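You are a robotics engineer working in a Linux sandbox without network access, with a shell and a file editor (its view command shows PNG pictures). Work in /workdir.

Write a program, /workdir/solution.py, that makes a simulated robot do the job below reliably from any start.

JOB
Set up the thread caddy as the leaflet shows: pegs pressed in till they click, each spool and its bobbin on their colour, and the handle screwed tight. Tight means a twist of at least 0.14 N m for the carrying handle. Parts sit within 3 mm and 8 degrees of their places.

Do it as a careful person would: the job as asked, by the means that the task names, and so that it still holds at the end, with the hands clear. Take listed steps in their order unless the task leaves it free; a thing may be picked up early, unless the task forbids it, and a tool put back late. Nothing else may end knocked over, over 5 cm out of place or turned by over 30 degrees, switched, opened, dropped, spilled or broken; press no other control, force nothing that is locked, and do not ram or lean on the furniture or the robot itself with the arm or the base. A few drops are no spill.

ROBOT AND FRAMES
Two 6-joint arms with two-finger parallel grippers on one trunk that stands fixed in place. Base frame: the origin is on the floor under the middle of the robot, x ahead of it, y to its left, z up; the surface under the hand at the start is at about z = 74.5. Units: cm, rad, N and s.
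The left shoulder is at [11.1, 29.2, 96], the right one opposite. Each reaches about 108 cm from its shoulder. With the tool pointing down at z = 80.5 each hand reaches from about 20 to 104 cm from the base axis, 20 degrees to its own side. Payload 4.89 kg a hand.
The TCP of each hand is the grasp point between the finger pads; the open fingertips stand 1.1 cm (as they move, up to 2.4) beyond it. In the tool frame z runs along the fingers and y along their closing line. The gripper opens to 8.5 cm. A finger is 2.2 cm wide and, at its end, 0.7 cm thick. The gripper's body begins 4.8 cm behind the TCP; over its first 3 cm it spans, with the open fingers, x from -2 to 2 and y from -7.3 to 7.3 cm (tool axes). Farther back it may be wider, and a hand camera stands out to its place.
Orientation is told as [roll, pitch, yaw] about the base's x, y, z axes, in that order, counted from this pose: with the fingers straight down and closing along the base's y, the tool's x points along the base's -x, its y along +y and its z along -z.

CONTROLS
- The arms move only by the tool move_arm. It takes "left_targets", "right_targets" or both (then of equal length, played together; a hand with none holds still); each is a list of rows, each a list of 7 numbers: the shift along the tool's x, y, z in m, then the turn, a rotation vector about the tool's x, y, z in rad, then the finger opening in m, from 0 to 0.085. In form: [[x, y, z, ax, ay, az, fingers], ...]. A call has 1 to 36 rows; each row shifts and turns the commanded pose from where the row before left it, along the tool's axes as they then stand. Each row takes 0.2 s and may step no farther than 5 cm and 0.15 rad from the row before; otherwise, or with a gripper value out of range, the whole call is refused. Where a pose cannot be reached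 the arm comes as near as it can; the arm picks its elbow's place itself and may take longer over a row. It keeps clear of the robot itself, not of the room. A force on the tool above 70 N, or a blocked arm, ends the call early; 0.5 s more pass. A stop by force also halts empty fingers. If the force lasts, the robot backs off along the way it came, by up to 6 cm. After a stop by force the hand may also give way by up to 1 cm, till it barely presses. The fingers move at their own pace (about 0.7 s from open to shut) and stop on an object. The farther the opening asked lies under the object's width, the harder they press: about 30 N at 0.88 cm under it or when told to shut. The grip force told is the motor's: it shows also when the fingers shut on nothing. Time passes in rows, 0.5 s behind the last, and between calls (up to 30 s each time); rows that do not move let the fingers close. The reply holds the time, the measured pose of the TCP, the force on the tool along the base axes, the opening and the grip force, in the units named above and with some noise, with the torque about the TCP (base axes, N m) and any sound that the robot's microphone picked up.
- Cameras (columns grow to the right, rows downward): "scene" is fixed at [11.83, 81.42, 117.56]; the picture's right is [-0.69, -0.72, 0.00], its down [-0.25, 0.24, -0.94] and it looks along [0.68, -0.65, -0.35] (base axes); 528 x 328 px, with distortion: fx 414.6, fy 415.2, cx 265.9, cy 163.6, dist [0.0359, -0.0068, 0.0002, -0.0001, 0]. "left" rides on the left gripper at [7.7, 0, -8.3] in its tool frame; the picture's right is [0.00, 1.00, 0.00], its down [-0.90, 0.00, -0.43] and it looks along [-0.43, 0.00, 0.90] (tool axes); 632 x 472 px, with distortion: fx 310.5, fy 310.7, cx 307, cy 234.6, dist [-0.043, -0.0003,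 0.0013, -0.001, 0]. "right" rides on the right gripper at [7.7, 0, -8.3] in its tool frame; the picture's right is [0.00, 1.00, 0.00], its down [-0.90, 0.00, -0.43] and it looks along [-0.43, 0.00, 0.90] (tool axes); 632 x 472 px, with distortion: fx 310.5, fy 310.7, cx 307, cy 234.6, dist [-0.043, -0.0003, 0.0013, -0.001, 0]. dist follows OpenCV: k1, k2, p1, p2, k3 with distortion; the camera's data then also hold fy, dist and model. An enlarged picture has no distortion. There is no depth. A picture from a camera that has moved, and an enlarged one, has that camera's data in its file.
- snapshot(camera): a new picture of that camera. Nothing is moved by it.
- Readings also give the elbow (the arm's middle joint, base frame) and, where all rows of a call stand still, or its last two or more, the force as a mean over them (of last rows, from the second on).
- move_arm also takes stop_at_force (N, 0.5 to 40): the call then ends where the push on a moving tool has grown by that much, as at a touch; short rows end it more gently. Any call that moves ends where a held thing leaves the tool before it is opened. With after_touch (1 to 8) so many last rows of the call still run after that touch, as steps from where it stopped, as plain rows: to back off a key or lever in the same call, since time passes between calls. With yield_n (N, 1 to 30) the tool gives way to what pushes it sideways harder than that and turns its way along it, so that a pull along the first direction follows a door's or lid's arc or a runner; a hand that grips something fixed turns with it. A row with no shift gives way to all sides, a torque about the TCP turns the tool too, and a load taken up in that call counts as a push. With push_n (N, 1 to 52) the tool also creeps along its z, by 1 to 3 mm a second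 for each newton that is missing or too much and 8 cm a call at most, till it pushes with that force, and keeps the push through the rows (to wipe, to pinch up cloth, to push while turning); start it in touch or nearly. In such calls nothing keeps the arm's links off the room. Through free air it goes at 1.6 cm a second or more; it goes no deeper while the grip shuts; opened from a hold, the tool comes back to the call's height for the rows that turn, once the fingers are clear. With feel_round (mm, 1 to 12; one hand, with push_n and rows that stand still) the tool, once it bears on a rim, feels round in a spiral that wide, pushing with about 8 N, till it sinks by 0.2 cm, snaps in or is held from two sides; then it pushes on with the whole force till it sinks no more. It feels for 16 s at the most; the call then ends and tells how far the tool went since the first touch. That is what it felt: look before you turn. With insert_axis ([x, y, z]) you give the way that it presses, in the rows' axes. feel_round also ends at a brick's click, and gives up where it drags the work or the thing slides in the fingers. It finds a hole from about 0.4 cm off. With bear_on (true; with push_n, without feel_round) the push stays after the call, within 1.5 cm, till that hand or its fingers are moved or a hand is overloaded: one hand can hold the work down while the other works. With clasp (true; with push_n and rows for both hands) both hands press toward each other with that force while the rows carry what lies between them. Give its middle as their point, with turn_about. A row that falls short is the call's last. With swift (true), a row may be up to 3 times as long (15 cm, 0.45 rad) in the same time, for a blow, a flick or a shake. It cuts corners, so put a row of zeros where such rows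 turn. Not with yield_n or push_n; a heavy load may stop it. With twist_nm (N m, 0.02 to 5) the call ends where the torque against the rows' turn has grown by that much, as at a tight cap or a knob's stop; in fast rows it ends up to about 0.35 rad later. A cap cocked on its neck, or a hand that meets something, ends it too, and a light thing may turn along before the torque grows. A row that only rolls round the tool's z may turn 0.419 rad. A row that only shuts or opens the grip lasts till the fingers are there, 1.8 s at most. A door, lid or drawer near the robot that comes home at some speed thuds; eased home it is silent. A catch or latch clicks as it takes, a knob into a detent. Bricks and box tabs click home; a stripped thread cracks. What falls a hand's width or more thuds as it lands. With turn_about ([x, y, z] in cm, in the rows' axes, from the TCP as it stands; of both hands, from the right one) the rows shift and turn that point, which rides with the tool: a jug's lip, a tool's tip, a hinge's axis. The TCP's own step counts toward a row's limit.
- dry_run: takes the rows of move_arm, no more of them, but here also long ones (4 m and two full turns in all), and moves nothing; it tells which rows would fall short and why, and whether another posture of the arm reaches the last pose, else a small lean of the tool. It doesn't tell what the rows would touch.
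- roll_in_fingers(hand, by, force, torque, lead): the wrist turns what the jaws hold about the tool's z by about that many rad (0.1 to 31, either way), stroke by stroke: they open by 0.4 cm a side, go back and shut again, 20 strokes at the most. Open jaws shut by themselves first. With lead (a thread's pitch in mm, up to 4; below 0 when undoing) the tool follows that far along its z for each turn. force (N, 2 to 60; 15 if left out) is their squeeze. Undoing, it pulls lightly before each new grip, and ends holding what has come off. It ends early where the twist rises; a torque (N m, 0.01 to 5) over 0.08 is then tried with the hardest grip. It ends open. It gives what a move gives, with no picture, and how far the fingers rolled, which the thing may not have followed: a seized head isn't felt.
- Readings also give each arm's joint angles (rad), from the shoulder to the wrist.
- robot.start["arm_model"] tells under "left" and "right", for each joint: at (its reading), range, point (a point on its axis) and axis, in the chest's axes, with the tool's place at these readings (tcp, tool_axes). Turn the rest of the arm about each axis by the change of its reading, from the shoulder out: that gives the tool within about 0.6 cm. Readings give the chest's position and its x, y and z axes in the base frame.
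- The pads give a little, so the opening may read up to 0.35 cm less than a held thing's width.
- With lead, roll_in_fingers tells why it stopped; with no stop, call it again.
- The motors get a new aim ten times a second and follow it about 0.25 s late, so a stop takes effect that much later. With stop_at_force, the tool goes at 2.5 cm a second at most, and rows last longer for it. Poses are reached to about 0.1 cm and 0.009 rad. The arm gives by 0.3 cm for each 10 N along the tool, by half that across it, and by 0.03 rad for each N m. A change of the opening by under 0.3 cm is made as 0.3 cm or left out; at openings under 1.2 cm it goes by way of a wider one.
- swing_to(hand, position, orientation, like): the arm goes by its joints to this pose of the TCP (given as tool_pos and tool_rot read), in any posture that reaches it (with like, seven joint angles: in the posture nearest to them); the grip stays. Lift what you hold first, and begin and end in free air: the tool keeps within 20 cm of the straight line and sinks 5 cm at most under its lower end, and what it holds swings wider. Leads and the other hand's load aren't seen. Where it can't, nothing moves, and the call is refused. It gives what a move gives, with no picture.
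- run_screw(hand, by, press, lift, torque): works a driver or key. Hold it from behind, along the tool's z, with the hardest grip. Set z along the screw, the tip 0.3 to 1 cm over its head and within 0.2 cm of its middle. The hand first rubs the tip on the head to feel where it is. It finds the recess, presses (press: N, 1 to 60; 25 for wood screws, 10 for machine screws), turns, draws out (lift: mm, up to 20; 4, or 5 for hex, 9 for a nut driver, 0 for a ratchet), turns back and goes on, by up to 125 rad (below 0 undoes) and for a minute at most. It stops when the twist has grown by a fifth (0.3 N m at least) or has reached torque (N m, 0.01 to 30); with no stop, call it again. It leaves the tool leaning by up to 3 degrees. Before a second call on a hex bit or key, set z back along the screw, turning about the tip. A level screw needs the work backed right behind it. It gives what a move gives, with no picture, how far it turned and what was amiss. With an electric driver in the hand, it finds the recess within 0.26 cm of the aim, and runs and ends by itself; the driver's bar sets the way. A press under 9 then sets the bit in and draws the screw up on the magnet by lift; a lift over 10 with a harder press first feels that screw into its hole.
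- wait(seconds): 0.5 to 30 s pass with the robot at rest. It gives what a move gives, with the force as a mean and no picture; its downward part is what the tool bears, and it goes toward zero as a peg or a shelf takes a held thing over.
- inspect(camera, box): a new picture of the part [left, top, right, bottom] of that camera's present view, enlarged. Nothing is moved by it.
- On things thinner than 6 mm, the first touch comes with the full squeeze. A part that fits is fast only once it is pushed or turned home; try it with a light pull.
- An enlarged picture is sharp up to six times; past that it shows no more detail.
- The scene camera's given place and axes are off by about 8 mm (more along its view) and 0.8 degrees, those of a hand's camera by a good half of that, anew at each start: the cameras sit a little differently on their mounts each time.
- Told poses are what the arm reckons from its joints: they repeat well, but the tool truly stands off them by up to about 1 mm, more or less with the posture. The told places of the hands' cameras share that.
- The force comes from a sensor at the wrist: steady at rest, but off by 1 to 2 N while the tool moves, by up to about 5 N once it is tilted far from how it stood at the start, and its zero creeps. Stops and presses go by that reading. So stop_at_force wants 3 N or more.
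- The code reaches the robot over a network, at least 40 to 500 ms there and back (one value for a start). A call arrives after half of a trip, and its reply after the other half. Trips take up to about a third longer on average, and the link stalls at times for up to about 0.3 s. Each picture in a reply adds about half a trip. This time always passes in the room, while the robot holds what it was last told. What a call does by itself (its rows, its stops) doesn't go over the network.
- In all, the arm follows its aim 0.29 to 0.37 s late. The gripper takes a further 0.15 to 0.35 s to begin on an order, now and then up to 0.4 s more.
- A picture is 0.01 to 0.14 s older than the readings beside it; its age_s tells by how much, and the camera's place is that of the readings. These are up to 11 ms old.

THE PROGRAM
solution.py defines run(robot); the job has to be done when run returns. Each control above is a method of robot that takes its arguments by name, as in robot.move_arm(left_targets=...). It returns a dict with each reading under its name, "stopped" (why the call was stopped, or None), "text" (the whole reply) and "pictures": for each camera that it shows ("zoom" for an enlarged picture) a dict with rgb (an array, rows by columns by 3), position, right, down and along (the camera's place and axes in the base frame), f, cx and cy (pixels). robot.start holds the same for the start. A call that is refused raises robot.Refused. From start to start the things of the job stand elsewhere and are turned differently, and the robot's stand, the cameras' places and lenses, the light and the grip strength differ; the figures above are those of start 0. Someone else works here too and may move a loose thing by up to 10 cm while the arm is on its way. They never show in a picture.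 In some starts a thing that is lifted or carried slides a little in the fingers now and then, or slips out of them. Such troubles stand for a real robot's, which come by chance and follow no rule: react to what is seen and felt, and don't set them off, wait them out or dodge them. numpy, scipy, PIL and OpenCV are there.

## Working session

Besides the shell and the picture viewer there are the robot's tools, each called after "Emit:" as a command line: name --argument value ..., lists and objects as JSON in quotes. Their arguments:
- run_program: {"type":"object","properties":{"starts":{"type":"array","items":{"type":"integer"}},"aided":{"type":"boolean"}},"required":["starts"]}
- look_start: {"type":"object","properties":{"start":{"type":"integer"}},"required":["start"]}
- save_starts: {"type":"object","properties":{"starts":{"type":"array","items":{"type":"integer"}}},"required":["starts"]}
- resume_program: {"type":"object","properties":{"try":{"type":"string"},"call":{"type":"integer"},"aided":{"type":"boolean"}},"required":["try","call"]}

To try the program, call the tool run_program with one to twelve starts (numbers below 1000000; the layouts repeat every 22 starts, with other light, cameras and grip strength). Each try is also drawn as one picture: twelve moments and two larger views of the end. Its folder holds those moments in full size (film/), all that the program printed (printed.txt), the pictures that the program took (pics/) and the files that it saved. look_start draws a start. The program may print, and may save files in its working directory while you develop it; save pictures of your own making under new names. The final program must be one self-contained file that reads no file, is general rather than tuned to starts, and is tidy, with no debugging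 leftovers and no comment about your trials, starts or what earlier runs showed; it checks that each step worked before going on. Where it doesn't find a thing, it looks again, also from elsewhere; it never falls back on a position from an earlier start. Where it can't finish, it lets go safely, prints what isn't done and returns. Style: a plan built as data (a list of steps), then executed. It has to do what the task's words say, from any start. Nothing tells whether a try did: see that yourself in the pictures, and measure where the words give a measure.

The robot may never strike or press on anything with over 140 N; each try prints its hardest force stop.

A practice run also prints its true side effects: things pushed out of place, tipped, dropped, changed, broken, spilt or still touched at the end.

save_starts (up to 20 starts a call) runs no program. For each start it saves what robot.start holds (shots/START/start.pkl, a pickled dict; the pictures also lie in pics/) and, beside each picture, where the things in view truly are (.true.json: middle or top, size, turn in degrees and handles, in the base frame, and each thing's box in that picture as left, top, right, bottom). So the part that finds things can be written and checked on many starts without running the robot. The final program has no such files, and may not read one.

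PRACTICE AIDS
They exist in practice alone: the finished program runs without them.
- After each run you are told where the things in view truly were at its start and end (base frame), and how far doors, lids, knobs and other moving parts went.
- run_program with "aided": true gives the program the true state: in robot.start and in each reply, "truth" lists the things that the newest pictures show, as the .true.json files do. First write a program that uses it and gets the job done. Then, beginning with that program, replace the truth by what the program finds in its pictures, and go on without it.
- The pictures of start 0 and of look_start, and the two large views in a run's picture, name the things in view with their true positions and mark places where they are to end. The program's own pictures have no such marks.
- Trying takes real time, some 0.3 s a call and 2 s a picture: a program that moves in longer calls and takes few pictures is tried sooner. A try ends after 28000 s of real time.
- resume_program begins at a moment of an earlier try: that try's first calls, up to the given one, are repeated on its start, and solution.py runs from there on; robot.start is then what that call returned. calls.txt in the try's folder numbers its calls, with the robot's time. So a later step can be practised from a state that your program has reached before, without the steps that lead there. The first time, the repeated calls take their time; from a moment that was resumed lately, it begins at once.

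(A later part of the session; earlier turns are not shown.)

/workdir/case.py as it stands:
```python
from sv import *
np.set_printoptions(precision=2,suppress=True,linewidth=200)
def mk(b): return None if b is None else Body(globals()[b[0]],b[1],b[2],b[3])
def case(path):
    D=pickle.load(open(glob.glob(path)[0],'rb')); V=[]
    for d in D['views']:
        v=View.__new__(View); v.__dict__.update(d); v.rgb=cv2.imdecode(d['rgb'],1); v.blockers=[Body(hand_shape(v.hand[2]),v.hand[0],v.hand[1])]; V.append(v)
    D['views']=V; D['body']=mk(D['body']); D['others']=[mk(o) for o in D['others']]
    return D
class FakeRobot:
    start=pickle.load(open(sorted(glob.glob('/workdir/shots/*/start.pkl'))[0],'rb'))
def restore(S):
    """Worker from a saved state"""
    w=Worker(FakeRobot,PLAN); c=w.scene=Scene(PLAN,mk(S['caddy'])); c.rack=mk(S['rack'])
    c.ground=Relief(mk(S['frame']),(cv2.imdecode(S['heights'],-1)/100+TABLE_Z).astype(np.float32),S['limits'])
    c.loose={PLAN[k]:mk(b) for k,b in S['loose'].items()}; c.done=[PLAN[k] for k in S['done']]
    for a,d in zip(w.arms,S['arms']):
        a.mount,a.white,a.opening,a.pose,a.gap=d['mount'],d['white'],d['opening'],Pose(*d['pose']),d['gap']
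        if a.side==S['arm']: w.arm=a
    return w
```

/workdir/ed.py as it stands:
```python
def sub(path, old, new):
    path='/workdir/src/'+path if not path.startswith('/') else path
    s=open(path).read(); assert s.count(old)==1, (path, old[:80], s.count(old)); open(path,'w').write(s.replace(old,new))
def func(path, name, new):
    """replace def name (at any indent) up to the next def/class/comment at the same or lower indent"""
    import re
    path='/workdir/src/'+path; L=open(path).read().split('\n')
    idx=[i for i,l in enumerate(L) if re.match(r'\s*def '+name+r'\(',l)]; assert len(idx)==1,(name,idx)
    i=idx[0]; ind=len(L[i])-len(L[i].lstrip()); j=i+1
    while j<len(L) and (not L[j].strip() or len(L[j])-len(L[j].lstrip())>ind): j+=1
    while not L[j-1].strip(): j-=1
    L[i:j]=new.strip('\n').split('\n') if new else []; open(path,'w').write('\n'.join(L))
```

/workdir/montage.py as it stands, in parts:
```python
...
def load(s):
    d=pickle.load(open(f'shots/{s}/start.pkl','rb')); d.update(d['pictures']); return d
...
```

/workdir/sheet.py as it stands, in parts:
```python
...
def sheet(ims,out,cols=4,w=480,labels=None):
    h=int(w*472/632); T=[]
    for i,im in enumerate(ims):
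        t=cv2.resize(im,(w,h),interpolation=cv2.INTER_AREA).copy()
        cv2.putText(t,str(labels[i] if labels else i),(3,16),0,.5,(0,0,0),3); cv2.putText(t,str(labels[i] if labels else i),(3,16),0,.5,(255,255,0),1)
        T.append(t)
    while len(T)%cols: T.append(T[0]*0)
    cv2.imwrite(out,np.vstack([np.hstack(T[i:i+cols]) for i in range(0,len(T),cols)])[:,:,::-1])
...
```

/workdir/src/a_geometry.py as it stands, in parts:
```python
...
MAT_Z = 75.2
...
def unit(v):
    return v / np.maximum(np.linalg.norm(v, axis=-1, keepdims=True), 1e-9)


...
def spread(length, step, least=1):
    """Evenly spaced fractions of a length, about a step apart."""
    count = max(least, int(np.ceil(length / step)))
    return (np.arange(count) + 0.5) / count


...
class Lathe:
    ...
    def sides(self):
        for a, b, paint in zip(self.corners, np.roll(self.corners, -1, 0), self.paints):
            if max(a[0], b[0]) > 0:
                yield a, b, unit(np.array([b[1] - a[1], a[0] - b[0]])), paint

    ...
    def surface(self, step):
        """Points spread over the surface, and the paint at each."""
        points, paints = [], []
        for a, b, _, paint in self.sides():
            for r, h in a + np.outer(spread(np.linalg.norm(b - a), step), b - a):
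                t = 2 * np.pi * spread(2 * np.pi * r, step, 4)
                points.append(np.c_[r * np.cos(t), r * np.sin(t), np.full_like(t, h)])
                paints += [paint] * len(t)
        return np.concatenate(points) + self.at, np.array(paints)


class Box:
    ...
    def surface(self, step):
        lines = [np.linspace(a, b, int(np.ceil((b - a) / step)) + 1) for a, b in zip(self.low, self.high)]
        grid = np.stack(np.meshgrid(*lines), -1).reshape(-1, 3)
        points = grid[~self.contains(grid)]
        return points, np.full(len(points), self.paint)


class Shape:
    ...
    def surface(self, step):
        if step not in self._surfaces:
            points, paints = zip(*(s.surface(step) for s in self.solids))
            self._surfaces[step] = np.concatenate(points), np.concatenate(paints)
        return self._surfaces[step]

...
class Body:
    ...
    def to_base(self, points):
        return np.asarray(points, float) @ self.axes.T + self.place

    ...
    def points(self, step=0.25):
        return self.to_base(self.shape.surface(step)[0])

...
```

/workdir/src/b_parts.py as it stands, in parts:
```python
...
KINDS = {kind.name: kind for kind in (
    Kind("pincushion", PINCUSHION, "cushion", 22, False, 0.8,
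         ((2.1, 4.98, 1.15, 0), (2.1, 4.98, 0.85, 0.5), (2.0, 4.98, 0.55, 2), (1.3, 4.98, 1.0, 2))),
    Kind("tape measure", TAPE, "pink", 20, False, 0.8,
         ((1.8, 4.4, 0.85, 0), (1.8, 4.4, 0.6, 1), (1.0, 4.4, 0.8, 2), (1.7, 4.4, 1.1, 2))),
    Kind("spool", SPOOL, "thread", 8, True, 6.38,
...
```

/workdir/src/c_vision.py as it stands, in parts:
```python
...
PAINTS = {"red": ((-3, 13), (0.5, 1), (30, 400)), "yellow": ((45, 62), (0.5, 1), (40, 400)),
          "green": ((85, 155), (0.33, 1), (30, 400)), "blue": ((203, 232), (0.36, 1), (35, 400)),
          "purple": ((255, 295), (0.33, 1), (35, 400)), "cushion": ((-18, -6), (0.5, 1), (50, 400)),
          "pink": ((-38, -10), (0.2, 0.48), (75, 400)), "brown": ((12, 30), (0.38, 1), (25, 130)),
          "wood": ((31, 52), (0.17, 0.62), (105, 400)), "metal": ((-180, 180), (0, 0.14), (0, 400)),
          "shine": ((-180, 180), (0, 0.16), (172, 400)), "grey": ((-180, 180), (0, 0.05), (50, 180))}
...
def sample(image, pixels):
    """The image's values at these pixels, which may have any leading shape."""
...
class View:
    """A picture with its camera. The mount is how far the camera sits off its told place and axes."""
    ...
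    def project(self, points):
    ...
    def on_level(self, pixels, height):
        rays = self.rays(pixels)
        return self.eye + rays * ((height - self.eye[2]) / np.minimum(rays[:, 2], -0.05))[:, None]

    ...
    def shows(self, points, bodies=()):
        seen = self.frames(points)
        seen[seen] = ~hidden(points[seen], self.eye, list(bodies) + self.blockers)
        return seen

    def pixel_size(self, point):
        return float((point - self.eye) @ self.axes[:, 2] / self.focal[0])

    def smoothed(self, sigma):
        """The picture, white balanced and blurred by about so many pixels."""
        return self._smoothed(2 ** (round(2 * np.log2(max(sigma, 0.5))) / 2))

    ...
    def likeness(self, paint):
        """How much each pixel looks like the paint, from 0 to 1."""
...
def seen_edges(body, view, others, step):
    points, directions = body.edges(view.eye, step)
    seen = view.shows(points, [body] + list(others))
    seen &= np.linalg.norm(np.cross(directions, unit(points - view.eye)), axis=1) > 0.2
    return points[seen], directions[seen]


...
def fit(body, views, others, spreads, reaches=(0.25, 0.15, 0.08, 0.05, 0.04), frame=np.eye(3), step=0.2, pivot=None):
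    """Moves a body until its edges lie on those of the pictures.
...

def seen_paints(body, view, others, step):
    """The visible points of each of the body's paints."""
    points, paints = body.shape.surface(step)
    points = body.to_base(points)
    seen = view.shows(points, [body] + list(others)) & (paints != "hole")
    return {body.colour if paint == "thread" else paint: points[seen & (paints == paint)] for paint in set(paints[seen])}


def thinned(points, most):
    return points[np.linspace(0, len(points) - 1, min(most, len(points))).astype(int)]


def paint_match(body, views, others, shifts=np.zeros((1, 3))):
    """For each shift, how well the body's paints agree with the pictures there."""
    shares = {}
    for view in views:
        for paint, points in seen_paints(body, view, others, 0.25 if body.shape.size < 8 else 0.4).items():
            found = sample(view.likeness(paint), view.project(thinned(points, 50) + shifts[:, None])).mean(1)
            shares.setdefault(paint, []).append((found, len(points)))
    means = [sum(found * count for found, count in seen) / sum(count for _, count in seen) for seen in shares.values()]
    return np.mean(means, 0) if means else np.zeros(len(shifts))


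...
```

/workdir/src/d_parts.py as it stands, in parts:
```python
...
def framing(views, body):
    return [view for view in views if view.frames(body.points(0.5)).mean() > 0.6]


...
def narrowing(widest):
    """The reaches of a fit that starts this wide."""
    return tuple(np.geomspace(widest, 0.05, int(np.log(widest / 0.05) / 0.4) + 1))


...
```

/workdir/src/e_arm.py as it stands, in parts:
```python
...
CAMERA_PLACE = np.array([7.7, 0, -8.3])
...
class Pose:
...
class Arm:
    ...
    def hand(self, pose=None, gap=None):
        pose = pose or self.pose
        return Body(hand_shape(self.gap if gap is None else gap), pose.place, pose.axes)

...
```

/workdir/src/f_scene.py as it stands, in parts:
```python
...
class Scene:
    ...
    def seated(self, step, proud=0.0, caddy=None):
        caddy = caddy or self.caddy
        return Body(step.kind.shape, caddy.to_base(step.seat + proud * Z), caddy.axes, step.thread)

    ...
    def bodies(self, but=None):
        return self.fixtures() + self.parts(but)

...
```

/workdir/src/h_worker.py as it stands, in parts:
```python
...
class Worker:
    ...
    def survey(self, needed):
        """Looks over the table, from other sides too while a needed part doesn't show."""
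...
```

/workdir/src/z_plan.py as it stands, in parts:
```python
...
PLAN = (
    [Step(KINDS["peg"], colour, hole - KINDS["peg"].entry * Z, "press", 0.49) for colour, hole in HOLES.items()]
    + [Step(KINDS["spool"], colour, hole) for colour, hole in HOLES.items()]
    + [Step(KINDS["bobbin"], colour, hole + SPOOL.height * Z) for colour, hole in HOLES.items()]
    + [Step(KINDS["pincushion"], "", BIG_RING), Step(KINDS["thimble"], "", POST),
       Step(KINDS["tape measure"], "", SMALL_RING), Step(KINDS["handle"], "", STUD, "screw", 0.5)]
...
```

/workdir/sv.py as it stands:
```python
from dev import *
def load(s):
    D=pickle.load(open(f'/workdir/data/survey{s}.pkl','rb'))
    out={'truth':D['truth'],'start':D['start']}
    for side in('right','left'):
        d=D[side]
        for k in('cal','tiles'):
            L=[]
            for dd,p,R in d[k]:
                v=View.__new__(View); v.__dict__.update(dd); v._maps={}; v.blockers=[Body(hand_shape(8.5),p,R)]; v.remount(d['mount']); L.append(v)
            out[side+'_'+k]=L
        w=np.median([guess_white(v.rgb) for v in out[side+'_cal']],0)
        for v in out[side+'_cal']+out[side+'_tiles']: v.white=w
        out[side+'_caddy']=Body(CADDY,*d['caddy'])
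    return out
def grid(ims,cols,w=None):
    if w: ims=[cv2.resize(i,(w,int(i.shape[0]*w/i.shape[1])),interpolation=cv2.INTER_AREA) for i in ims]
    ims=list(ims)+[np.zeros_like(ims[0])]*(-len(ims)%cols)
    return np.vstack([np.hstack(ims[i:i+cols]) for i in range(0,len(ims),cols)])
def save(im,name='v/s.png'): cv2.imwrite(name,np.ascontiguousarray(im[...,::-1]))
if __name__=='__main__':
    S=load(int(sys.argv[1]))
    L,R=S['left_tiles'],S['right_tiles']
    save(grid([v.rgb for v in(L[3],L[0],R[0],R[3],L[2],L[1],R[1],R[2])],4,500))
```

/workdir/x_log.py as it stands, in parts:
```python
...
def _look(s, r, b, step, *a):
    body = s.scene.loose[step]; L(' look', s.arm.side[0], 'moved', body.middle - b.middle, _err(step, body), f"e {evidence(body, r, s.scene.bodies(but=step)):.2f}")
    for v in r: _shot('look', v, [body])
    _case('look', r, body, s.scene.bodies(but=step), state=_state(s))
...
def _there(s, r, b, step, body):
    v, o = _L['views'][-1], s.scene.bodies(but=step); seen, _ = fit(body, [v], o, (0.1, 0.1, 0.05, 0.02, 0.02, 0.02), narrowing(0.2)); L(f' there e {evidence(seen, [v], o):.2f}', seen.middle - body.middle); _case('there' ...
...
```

```bash
cd /workdir && export OMP_NUM_THREADS=1 OPENBLAS_NUM_THREADS=1 && df -h . | tail -1; cat >> case.py <<'E'
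def state(run,k): return restore(pickle.load(open(glob.glob(f'runs/{run}/state{k:02d}.pkl')[0],'rb')))
def pic(run,n,arm,gap=0):
    f=glob.glob(f'runs/{run}/pics/{n:03d}_*.png')[0]; d=json.load(open(f[:-3]+'json')); d['rgb']=cv2.imread(f)[...,::-1].copy()
    v=View(d,arm.mount,[],arm.white); axes=v.told_axes@arm.camera_axes.T; v.blockers=[arm.hand(Pose(v.told_eye-axes@CAMERA_PLACE,axes),gap)]; v.tag=n
    return v
def parts(b,V,o):
    return f"sup {fit(b,V,o,[1e-4]*6,(0.05,))[1]:.2f} paint {paint_match(b,V,o)[0]:.2f}"
def crop(v,b,others=(),size=300,outline=True,pad=1.3):
    u=v.project(b.points(.5)); c=(u.min(0)+u.max(0))/2; h=np.ptp(u,axis=0).max()/2*pad; s=size/2/h
    im=cv2.warpAffine(v.rgb,np.array([[s,0,size/2-s*c[0]],[0,s,size/2-s*c[1]]]),(size,size),flags=cv2.INTER_CUBIC)
    if outline:
        for p in (v.project(seen_edges(b,v,list(others),.2)[0])-c)*s+size/2: cv2.circle(im,(int(p[0]*8),int(p[1]*8)),8,(0,255,255),-1,cv2.LINE_AA,3)
    return im
E
cat > t6.py <<'E'
from case import *
ims=[];T=[]
for run,k,side,ns,gap in (('022_start42',1,0,(106,108,110),0),('022_start46',1,1,(98,100,102),0),('022_start22',16,0,(566,),4.9),('022_start43',16,0,None,8.5)):
    w=state(run,k); st=PLAN[k]; c=w.scene; o=c.bodies(but=st)
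    V=[pic(run,n,w.arms[side],gap) for n in ns] if ns else framing(case(f'runs/{run}/04[6-8]*_survey.pkl')['views'],c.seated(st))
    for v in V:
        b,_=fit(c.seated(st),[v],o,(.1,.1,.1,.02,.02,.001),narrowing(.2)); t=f'{run[-2:]} {v.tag} '+parts(b,[v],o); print(t,b.place-c.seated(st).place,v.pixel_size(b.middle)); ims.append(crop(v,b,o)); T.append(t)
        hsv=cv2.cvtColor(v.smoothed(1),cv2.COLOR_RGB2HSV)
        for p,P in seen_paints(b,v,o,.25).items(): print('   ',p,np.percentile(sample(hsv,v.project(P)),[10,50,90],axis=0).T.round(2).tolist())
sheet(ims,'v/s.png',5,300,T)
E
python t6.py
```

```text
/dev/vda        252G  3.9G   78G   5% /Traceback (most recent call last):
  File "/workdir/t6.py", line 5, in <module>
    V=[pic(run,n,w.arms[side],gap) for n in ns] if ns else framing(case(f'runs/{run}/04[6-8]*_survey.pkl')['views'],c.seated(st))
       ~~~^^^^^^^^^^^^^^^^^^^^^^^^
  File "/workdir/case.py", line 23, in pic
    f=glob.glob(f'runs/{run}/pics/{n:03d}_*.png')[0]; d=json.load(open(f[:-3]+'json')); d['rgb']=cv2.imread(f)[...,::-1].copy()
      ~~~~~~~~~~~~~~~~~~~~~~~~~~~~~~~~~~~~~~~~~~~^^^
IndexError: list index out of range
```

View /workdir/v/s.png

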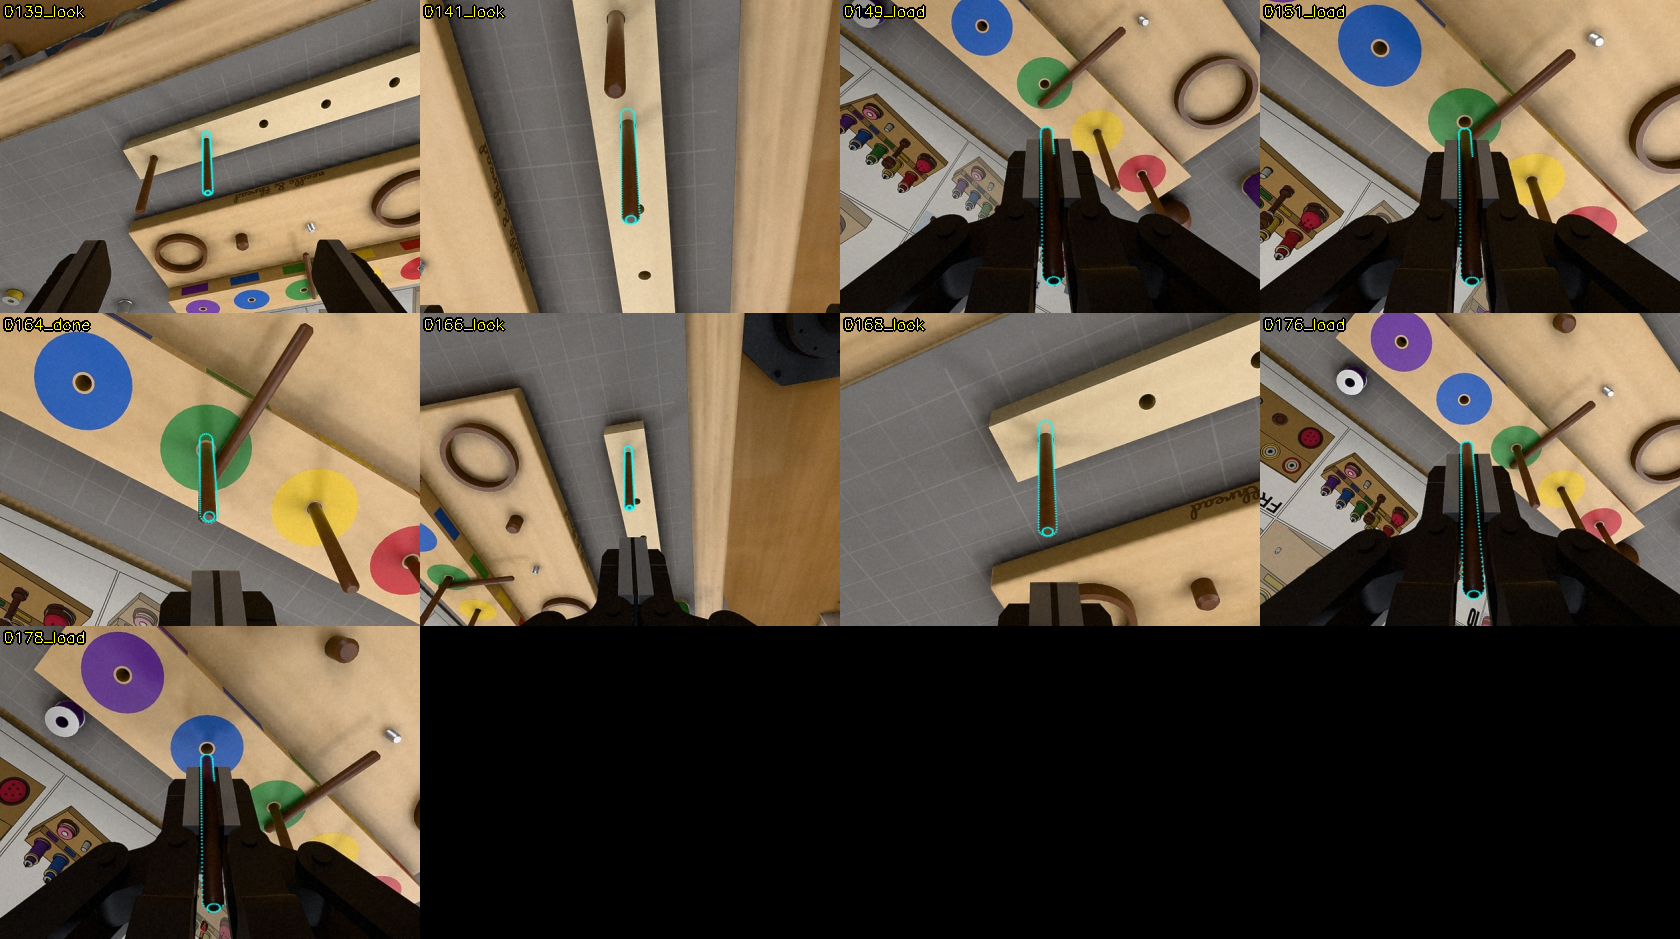

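```bash
cd /workdir && ls runs/022_start42/pics | grep png | cut -c1-3 | tr '\n' ' ' | cut -c1-330; echo; grep -E "inspect|snap" runs/022_start42/calls.txt | cut -d' ' -f1 | tr '\n' ' ' | cut -c1-300; echo; ls runs/022_start22/pics | grep -c png; grep -c -E "inspect|snap" runs/022_start22/calls.txt
```

```text
000 000 000 007 009 012 014 020 022 025 027 030 031 033 034 037 038 040 041 046 047 050 051 054 055 057 058 062 065 067 070 075 077 093 095 097 100 102 107 109 115 129 131 133 136 137 139 140 142 143 145 146 150 151 153 154 156 157 159 160 164 166 169 170 172 173 175 176 178 179 183 184 186 187 189 190 192 193 197 199 201 204 20

5 7 9 11 15 17 19 21 23 24 26 27 29 30 32 33 37 38 40 41 43 44 46 47 50 52 54 56 60 62 75 77 79 81 83 87 89 94 106 108 110 112 113 115 116 118 119 121 122 125 126 128 129 131 132 134 135 138 140 142 143 145 146 148 149 151 152 155 156 158 159 161 162 164 165 168 170 172 174 178 185 186 188 189 191 1

303
300
```

```bash
cd /workdir && export OMP_NUM_THREADS=1 OPENBLAS_NUM_THREADS=1 && python - <<'E'
from ed import *
sub('/workdir/case.py',"f=glob.glob(f'runs/{run}/pics/{n:03d}_*.png')[0];","f=picfiles(run)[n];")
sub('/workdir/case.py',"def pic(run","""@functools.lru_cache(None)
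def picfiles(run):
    ns=[int(l.split()[0]) for l in open(f'runs/{run}/calls.txt') if 'inspect' in l or 'snapshot' in l]
    return dict(zip(ns,sorted(glob.glob(f'runs/{run}/pics/*.png'),key=lambda f:int(f.split('/')[-1].split('_')[0]))[3:]))
def pic(run""")
E
python t6.py
```

```text
42 106 sup 0.89 paint 0.24 [ 0.09 -0.02 -0.05] 0.025724765011321597
    brown [[29.91, 40.1, 46.14], [0.49, 0.82, 0.92], [84.16, 113.77, 164.7]]
42 108 sup 0.95 paint 0.25 [ 0.12  0.11 -0.09] 0.04775958291922797
    brown [[27.97, 35.17, 46.62], [0.39, 0.78, 0.94], [84.16, 113.37, 153.87]]
42 110 sup 0.89 paint 0.31 [ 0.05 -0.05 -0.04] 0.026244913920890754
    brown [[29.15, 35.58, 46.24], [0.48, 0.81, 0.92], [84.96, 108.31, 154.7]]
46 98 sup 0.95 paint 0.24 [ 0.07  0.04 -0.05] 0.025909176782797614
    brown [[30.25, 39.8, 45.43], [0.39, 0.76, 0.91], [68.21, 108.98, 157.72]]
46 100 sup 0.96 paint 0.21 [ 0.04  0.16 -0.12] 0.04784784631327254
    brown [[25.17, 36.28, 45.03], [0.38, 0.69, 0.92], [68.12, 115.87, 159.29]]
46 102 sup 0.93 paint 0.35 [ 0.14 -0.03 -0.04] 0.026393322665667334
    brown [[23.57, 35.85, 46.97], [0.32, 0.75, 0.91], [88.2, 114.12, 184.82]]
22 566 sup 0.71 paint 0.42 [0.   0.01 0.05] 0.055280777518809596
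    metal [[36.56, 38.5, 173.37], [0.05, 0.25, 0.48], [116.2, 143.53, 190.18]]
43 460 sup 0.65 paint 0.28 [ 0.04  0.05 -0.01] 0.07080548145312016
    metal [[34.43, 36.78, 94.31], [0.03, 0.34, 0.42], [115.55, 141.57, 163.29]]
43 464 sup 0.83 paint 0.20 [0.1  0.02 0.12] 0.073195981794651
    metal [[34.74, 36.55, 38.11], [0.16, 0.34, 0.4], [137.87, 159.78, 175.5]]
43 470 sup 0.63 paint 0.35 [0.1  0.   0.08] 0.05255900200626732
    metal [[35.38, 38.0, 205.67], [0.04, 0.28, 0.44], [111.46, 151.38, 233.3]]
43 473 sup 0.85 paint 0.33 [ 0.04 -0.    0.08] 0.07140428284607153
    metal [[34.3, 37.22, 204.92], [0.04, 0.31, 0.41], [124.75, 166.13, 221.97]]
43 477 sup 0.83 paint 0.30 [ 0.06 -0.01  0.05] 0.07533239388187211
    metal [[35.33, 37.4, 188.22], [0.05, 0.32, 0.4], [123.48, 159.39, 240.6]]
```

View /workdir/v/s.png

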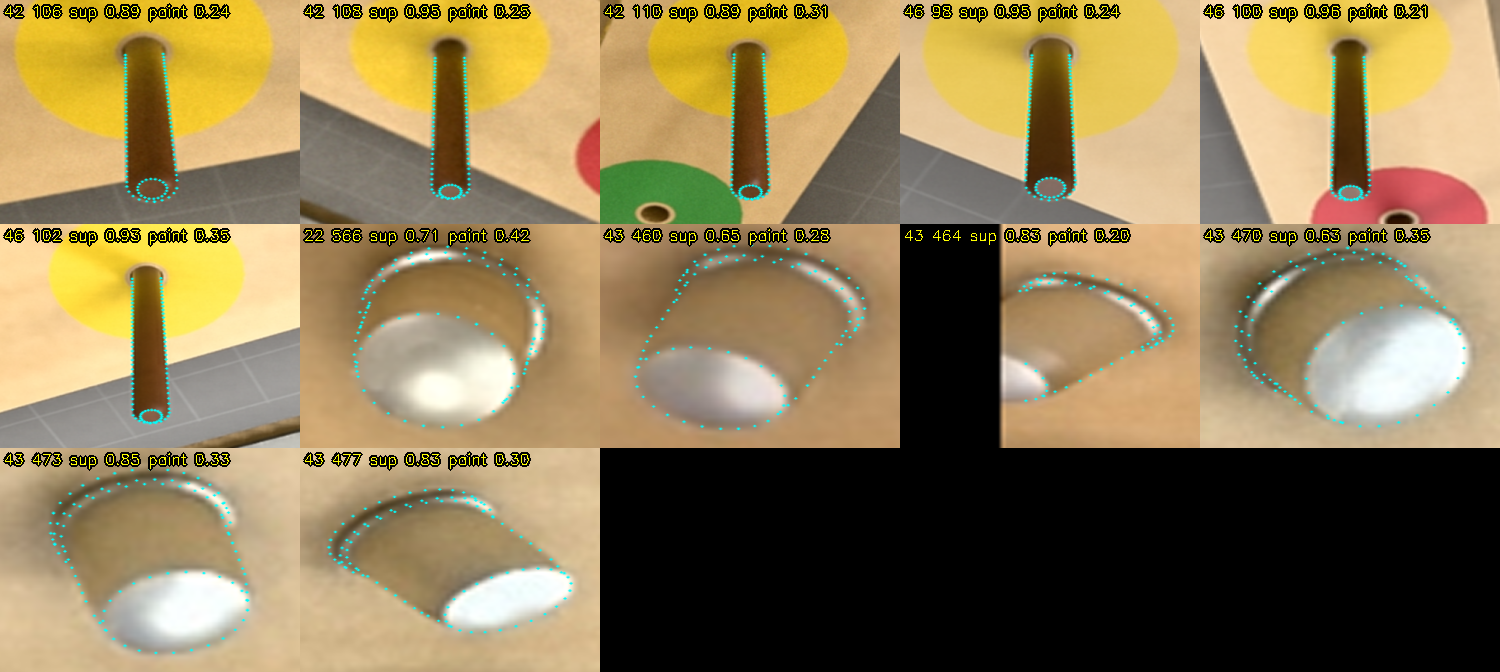

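```bash
cd /workdir && export OMP_NUM_THREADS=1 OPENBLAS_NUM_THREADS=1 && cat > t7.py <<'E'
from case import *
def change(view, ref):
    corners=np.array([[0,0],[1,0],[1,1],[0,1]])*view.size*.6+view.size*.2
    H=cv2.getPerspectiveTransform(ref.project(view.on_level(corners,MAT_Z+1)).astype(np.float32),corners.astype(np.float32))
    old=np.log(cv2.warpPerspective(ref.smoothed(1),H,tuple(view.size),borderMode=cv2.BORDER_REPLICATE)+20); new=np.log(view.smoothed(1)+20)
    g=np.median((new-old)[::4,::4].reshape(-1,3),0); old+=g
    k=np.ones((3,3),np.uint8)
    d=np.maximum(new-cv2.dilate(old,k),cv2.erode(old,k)-new).max(2)
    return d,g
ims=[]
for run,k,idx in (('022_start43',2,(4,10,8)),('022_start38',1,(0,8)),('022_start46',8,(0,))):
    fs=sorted(glob.glob(f'runs/{run}/*survey.pkl')); R=case(fs[0])['views']; V=case(fs[k])['views']
    for i in idx:
        v=V[i]; key=lambda r:np.linalg.norm(r.eye-v.eye)+np.linalg.norm(r.centre-v.centre)/50; r=min(R,key=key); d,g=change(v,r); print(run,i,np.linalg.norm(r.eye-v.eye).round(2),r.centre-v.centre,g)
        ims+=[v.rgb,cv2.applyColorMap(np.clip(d/.6*255,0,255).astype(np.uint8),cv2.COLORMAP_JET)[...,::-1]]
sheet(ims,'v/s.png',4,450)
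E
python t7.py
```

```text
022_start43 4 0.11 [1.  1.6] [-0.11 -0.11 -0.11]
022_start43 10 0.2 [1.1 1.5] [0.01 0.01 0.01]
022_start43 8 0.1 [1.1 3.5] [-0.06 -0.06 -0.06]
022_start38 0 0.09 [0.1 0.9] [-0. -0. -0.]
022_start38 8 0.18 [-1.1  4.3] [-0.03 -0.03 -0.03]
022_start46 0 0.11 [-3.1 -6.5] [-0.01 -0.01 -0.01]
```

View /workdir/v/s.png

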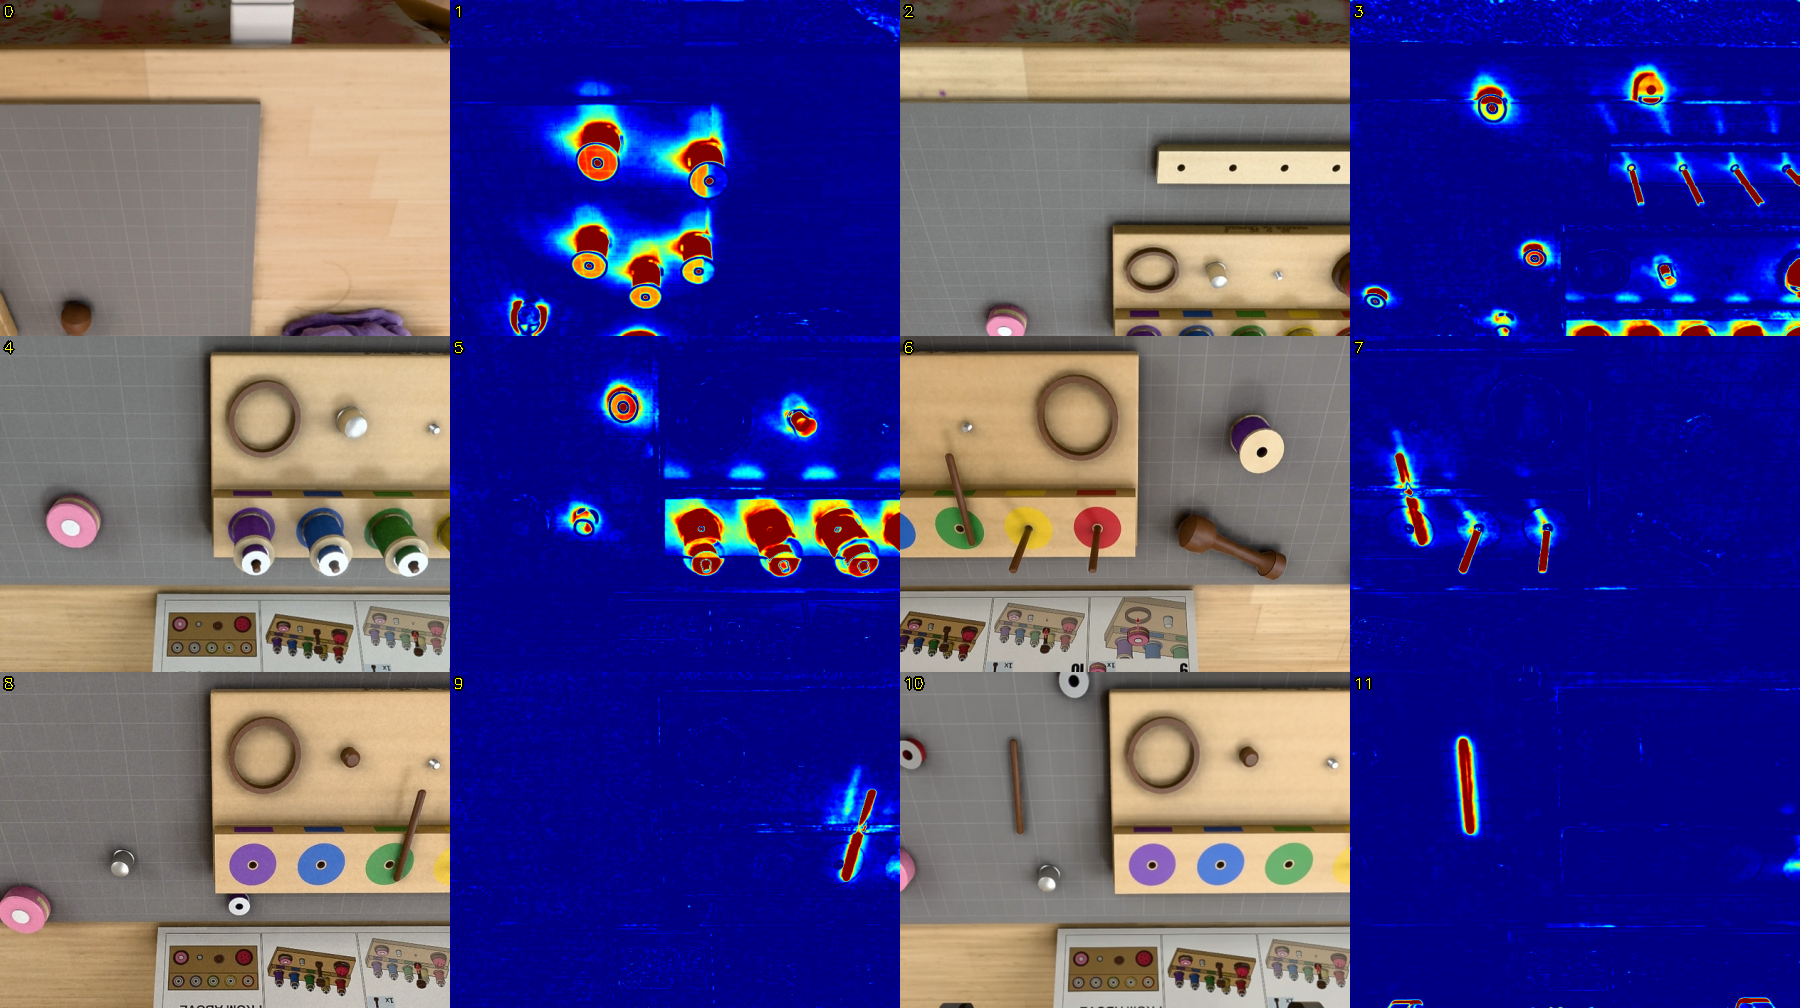

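```bash
cd /workdir && export OMP_NUM_THREADS=1 OPENBLAS_NUM_THREADS=1 && python - <<'E'
from ed import *
sub('a_geometry.py','''        """Points spread over the surface, and the paint at each."""
        points, paints = [], []
        for a, b, _, paint in self.sides():''','''        """Points spread over the surface, and the paint and the normal at each."""
        points, paints, normals = [], [], []
        for a, b, (outward, upward), paint in self.sides():''')
sub('a_geometry.py','''                paints += [paint] * len(t)
        return np.concatenate(points) + self.at, np.array(paints)''','''                normals.append(np.c_[outward * np.cos(t), outward * np.sin(t), np.full_like(t, upward)])
                paints += [paint] * len(t)
        return np.concatenate(points) + self.at, np.array(paints), np.concatenate(normals)''')
sub('a_geometry.py','''        return points, np.full(len(points), self.paint)''','''        normals = unit(points - np.clip(points, self.low + 0.02, self.high - 0.02))
        return points, np.full(len(points), self.paint), normals''')
sub('a_geometry.py','''            points, paints = zip(*(s.surface(step) for s in self.solids))
            self._surfaces[step] = np.concatenate(points), np.concatenate(paints)
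''','''            self._surfaces[step] = [np.concatenate(pieces) for pieces in zip(*(s.surface(step) for s in self.solids))]
''')
func('c_vision.py','seen_paints','''
def seen_paints(body, view, others, step):
    """For each of the body's paints: points spread evenly over what shows of it, and how much that is.

    Metal has a colour of its own only where it mirrors the ceiling.
    """
    points, paints, normals = body.shape.surface(step)
    points, normals = body.to_base(points), normals @ body.axes.T
    rays = unit(view.eye - points)
    facing = (rays * normals).sum(1)
    mirrors_up = 2 * facing * normals[:, 2] - rays[:, 2] > 0.2
    seen = (facing > 0.1) & (paints != "hole") & ((paints != "metal") | mirrors_up)
    seen[seen] = view.shows(points[seen], [body] + list(others))
    for paint in sorted(set(paints[seen])):
        mine = seen & (paints == paint)
        area = np.cumsum(facing[mine])
        chosen = np.searchsorted(area, area[-1] * spread(min(len(area), 50), 1))
        yield body.colour if paint == "thread" else paint, points[mine][chosen], area[-1]
''')
sub('c_vision.py','''        for paint, points in seen_paints(body, view, others, 0.25 if body.shape.size < 8 else 0.4).items():
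            found = sample(view.likeness(paint), view.project(thinned(points, 50) + shifts[:, None])).mean(1)
            shares.setdefault(paint, []).append((found, len(points)))
    means = [sum(found * count for found, count in seen) / sum(count for _, count in seen) for seen in shares.values()]''','''        for paint, points, area in seen_paints(body, view, others, 0.25 if body.shape.size < 9 else 0.4):
            found = sample(view.likeness(paint), view.project(points + shifts[:, None])).mean(1)
            shares.setdefault(paint, []).append((found, area))
    means = [sum(found * area for found, area in seen) / sum(area for _, area in seen) for seen in shares.values()]''')
E
cat > t8.py <<'E'
# paint statistics of true sightings
from case import *
import collections
S=collections.defaultdict(list); E=collections.defaultdict(list)
def add(tag,b,V,o,name):
    kind=[k.name for k in KINDS.values() if k.shape is b.shape][0]
    for v in V:
        hsv=cv2.cvtColor(v.smoothed(1),cv2.COLOR_RGB2HSV)
        for p,P,a in seen_paints(b,v,o,.25):
            u=np.rint(v.project(P)).astype(int); S[kind,str(p)].append((hsv[u[:,1],u[:,0]],sample(v.likeness(p),v.project(P)).mean()))
    E[kind,tag].append((fit(b,V,o,[1e-4]*6,(0.05,))[1],paint_match(b,V,o)[0],name))
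for d in sorted(glob.glob('runs/02[12]_*')):
    run=d[5:]
    if not glob.glob(d+'/*_done.jpg'): continue
    for k,f in enumerate(sorted(glob.glob(d+'/*_done.jpg'))):
        if not glob.glob(f'{d}/state{k+1:02d}.pkl'): continue
        w=state(run,k+1); st=PLAN[k]; c=w.scene; o=c.bodies(but=st); n=int(f.split('/')[-1][:4]); v=pic(run,n,w.arm,w.arm.gap)
        b,_=fit(c.seated(st),[v],o,(.1,.1,.1,.02,.02,.001),narrowing(.2)); add('done',b,[v],o,f'{run[-2:]}/{n}')
    last=n
    for f in sorted(glob.glob(d+'/*_look.pkl')+glob.glob(d+'/*_there.pkl')):
        n=int(f.split('/')[-1][:4])
        if n>last: continue
        D=case(f); b=D['body']
        if 'there' in f: b,_=fit(b,D['views'],D['others'],(0.1, 0.1, 0.05, 0.02, 0.02, 0.02), narrowing(0.2))
        add(f.split('_')[-1][:-4],b,D['views'],D['others'],f'{run[-2:]}/{n}')
for k in sorted(S):
    h=np.concatenate([x[0] for x in S[k]]); m=sum(PAINTS[k[1]][0])/2; h[:,0]=(h[:,0]-m+180)%360-180+m; q=np.percentile(h,[5,20,50,80,95],axis=0).T
    print(k,'like',np.percentile([x[1] for x in S[k]],[0,10,50]),'h',q[0].round(),'s',q[1],'v',q[2].round())
for k in sorted(E):
    a=np.array([x[:2] for x in E[k]]); e=np.sqrt(a.prod(1)); print(k,len(a),'sup',np.percentile(a[:,0],[0,50]),'paint',np.percentile(a[:,1],[0,50]),'e',np.percentile(e,[0,50]),E[k][e.argmin()][2])
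E
time python t8.py
```

```text
('bobbin', 'blue') like [0.68 0.77 0.88] h [214. 216. 217. 219. 222.] s [0.15 0.45 0.77 0.88 0.94] v [ 58.  71.  86. 110. 133.]
('bobbin', 'green') like [0.67 0.71 0.84] h [ 92. 103. 110. 121. 136.] s [0.11 0.31 0.61 0.76 0.87] v [ 44.  56.  74.  95. 133.]
('bobbin', 'metal') like [0.51 0.84 0.87] h [-168. -157. -146. -104.  138.] s [0.02 0.04 0.07 0.14 0.53] v [ 87. 141. 187. 239. 263.]
('bobbin', 'purple') like [0.66 0.69 0.87] h [245. 267. 272. 276. 286.] s [0.11 0.35 0.64 0.8  0.88] v [ 44.  56.  71.  94. 134.]
('bobbin', 'red') like [0.04 0.57 0.79] h [-9. -3.  4.  9. 18.] s [0.15 0.47 0.83 0.91 0.96] v [ 64.  77.  99. 120. 152.]
('bobbin', 'yellow') like [0.49 0.68 0.87] h [44. 47. 49. 50. 51.] s [0.24 0.55 0.83 0.91 0.96] v [ 76.  97. 113. 138. 160.]
('peg', 'brown') like [0.31 0.49 0.64] h [18. 27. 30. 34. 38.] s [0.32 0.52 0.74 0.86 0.92] v [ 48.  63.  78.  98. 122.]
('pincushion', 'brown') like [0.59 0.73 0.86] h [15. 23. 28. 31. 33.] s [0.41 0.64 0.79 0.89 0.94] v [33. 42. 53. 65. 82.]
('pincushion', 'cushion') like [0.72 0.73 0.78] h [-15. -13. -11.  -8.   3.] s [0.29 0.52 0.7  0.79 0.86] v [ 82. 110. 144. 171. 191.]
('spool', 'blue') like [0.85 0.92 0.95] h [214. 215. 217. 219. 224.] s [0.29 0.72 0.83 0.89 0.93] v [ 60.  74.  89. 111. 134.]
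('spool', 'green') like [0.88 0.9  0.96] h [ 84.  98. 108. 120. 128.] s [0.42 0.57 0.7  0.78 0.83] v [ 51.  60.  73.  96. 145.]
('spool', 'purple') like [0.89 0.9  0.94] h [266. 271. 274. 279. 299.] s [0.34 0.59 0.71 0.77 0.83] v [ 56.  65.  78. 100. 147.]
('spool', 'red') like [0.88 0.93 0.96] h [-1.  1.  4.  8. 14.] s [0.61 0.82 0.9  0.94 0.96] v [ 72.  86. 100. 126. 161.]
('spool', 'wood') like [0.16 0.77 0.88] h [31. 39. 41. 44. 56.] s [0.14 0.18 0.22 0.3  0.44] v [ 91. 131. 195. 222. 232.]
('spool', 'yellow') like [0.94 0.96 0.98] h [45. 47. 48. 50. 50.] s [0.63 0.83 0.9  0.94 0.97] v [ 89. 103. 120. 140. 172.]
('tape measure', 'metal') like [0.89 0.94 1.  ] h [-174. -166. -159. -143.  175.] s [0.02 0.04 0.06 0.07 0.14] v [174. 184. 229. 247. 256.]
('tape measure', 'pink') like [0.39 0.85 0.93] h [-37. -29. -26. -23. -14.] s [0.21 0.27 0.35 0.39 0.51] v [ 98. 157. 196. 226. 238.]
('thimble', 'metal') like [0.86 0.94 0.98] h [-173. -159.   39.  143.  172.] s [0.01 0.02 0.05 0.09 0.15] v [103. 142. 176. 231. 256.]
('bobbin', 'done') 30 sup [0.8  0.84] paint [0.71 0.84] e [0.77 0.85] 12/404
('bobbin', 'look') 33 sup [0.61 0.73] paint [0.6  0.84] e [0.64 0.78] 47/335
('bobbin', 'there') 66 sup [0.74 0.88] paint [0.68 0.87] e [0.71 0.87] 43/349
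('peg', 'done') 37 sup [0.79 0.91] paint [0.31 0.59] e [0.54 0.74] 52/100
('peg', 'look') 41 sup [0.84 0.9 ] paint [0.54 0.64] e [0.7  0.76] 45/51
('peg', 'there') 82 sup [0.82 0.93] paint [0.47 0.64] e [0.67 0.77] 46/78
('pincushion', 'done') 6 sup [0.7  0.77] paint [0.66 0.81] e [0.71 0.8 ] 22/459
('pincushion', 'look') 6 sup [0.51 0.56] paint [0.75 0.82] e [0.62 0.69] 22/443
('pincushion', 'there') 12 sup [0.71 0.77] paint [0.75 0.86] e [0.75 0.8 ] 45/435
('spool', 'done') 30 sup [0.86 0.89] paint [0.87 0.92] e [0.88 0.91] 47/330
('spool', 'look') 36 sup [0.61 0.81] paint [0.65 0.9 ] e [0.66 0.85] 22/226
('spool', 'there') 70 sup [0.8  0.91] paint [0.56 0.92] e [0.71 0.92] 22/186
('tape measure', 'done') 5 sup [0.8  0.81] paint [0.94 0.96] e [0.87 0.88] 47/514
('tape measure', 'look') 5 sup [0.5  0.53] paint [0.8  0.94] e [0.65 0.68] 45/472
('tape measure', 'there') 10 sup [0.8  0.88] paint [0.91 0.97] e [0.88 0.92] 47/500
('thimble', 'done') 5 sup [0.79 0.81] paint [0.93 0.96] e [0.86 0.89] 22/480
('thimble', 'look') 5 sup [0.7  0.77] paint [0.96 0.99] e [0.82 0.88] 12/449
('thimble', 'there') 10 sup [0.8  0.86] paint [0.86 0.99] e [0.87 0.91] 12/453
real	0m20.250s
user	0m19.941s
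sys	0m0.474s
```

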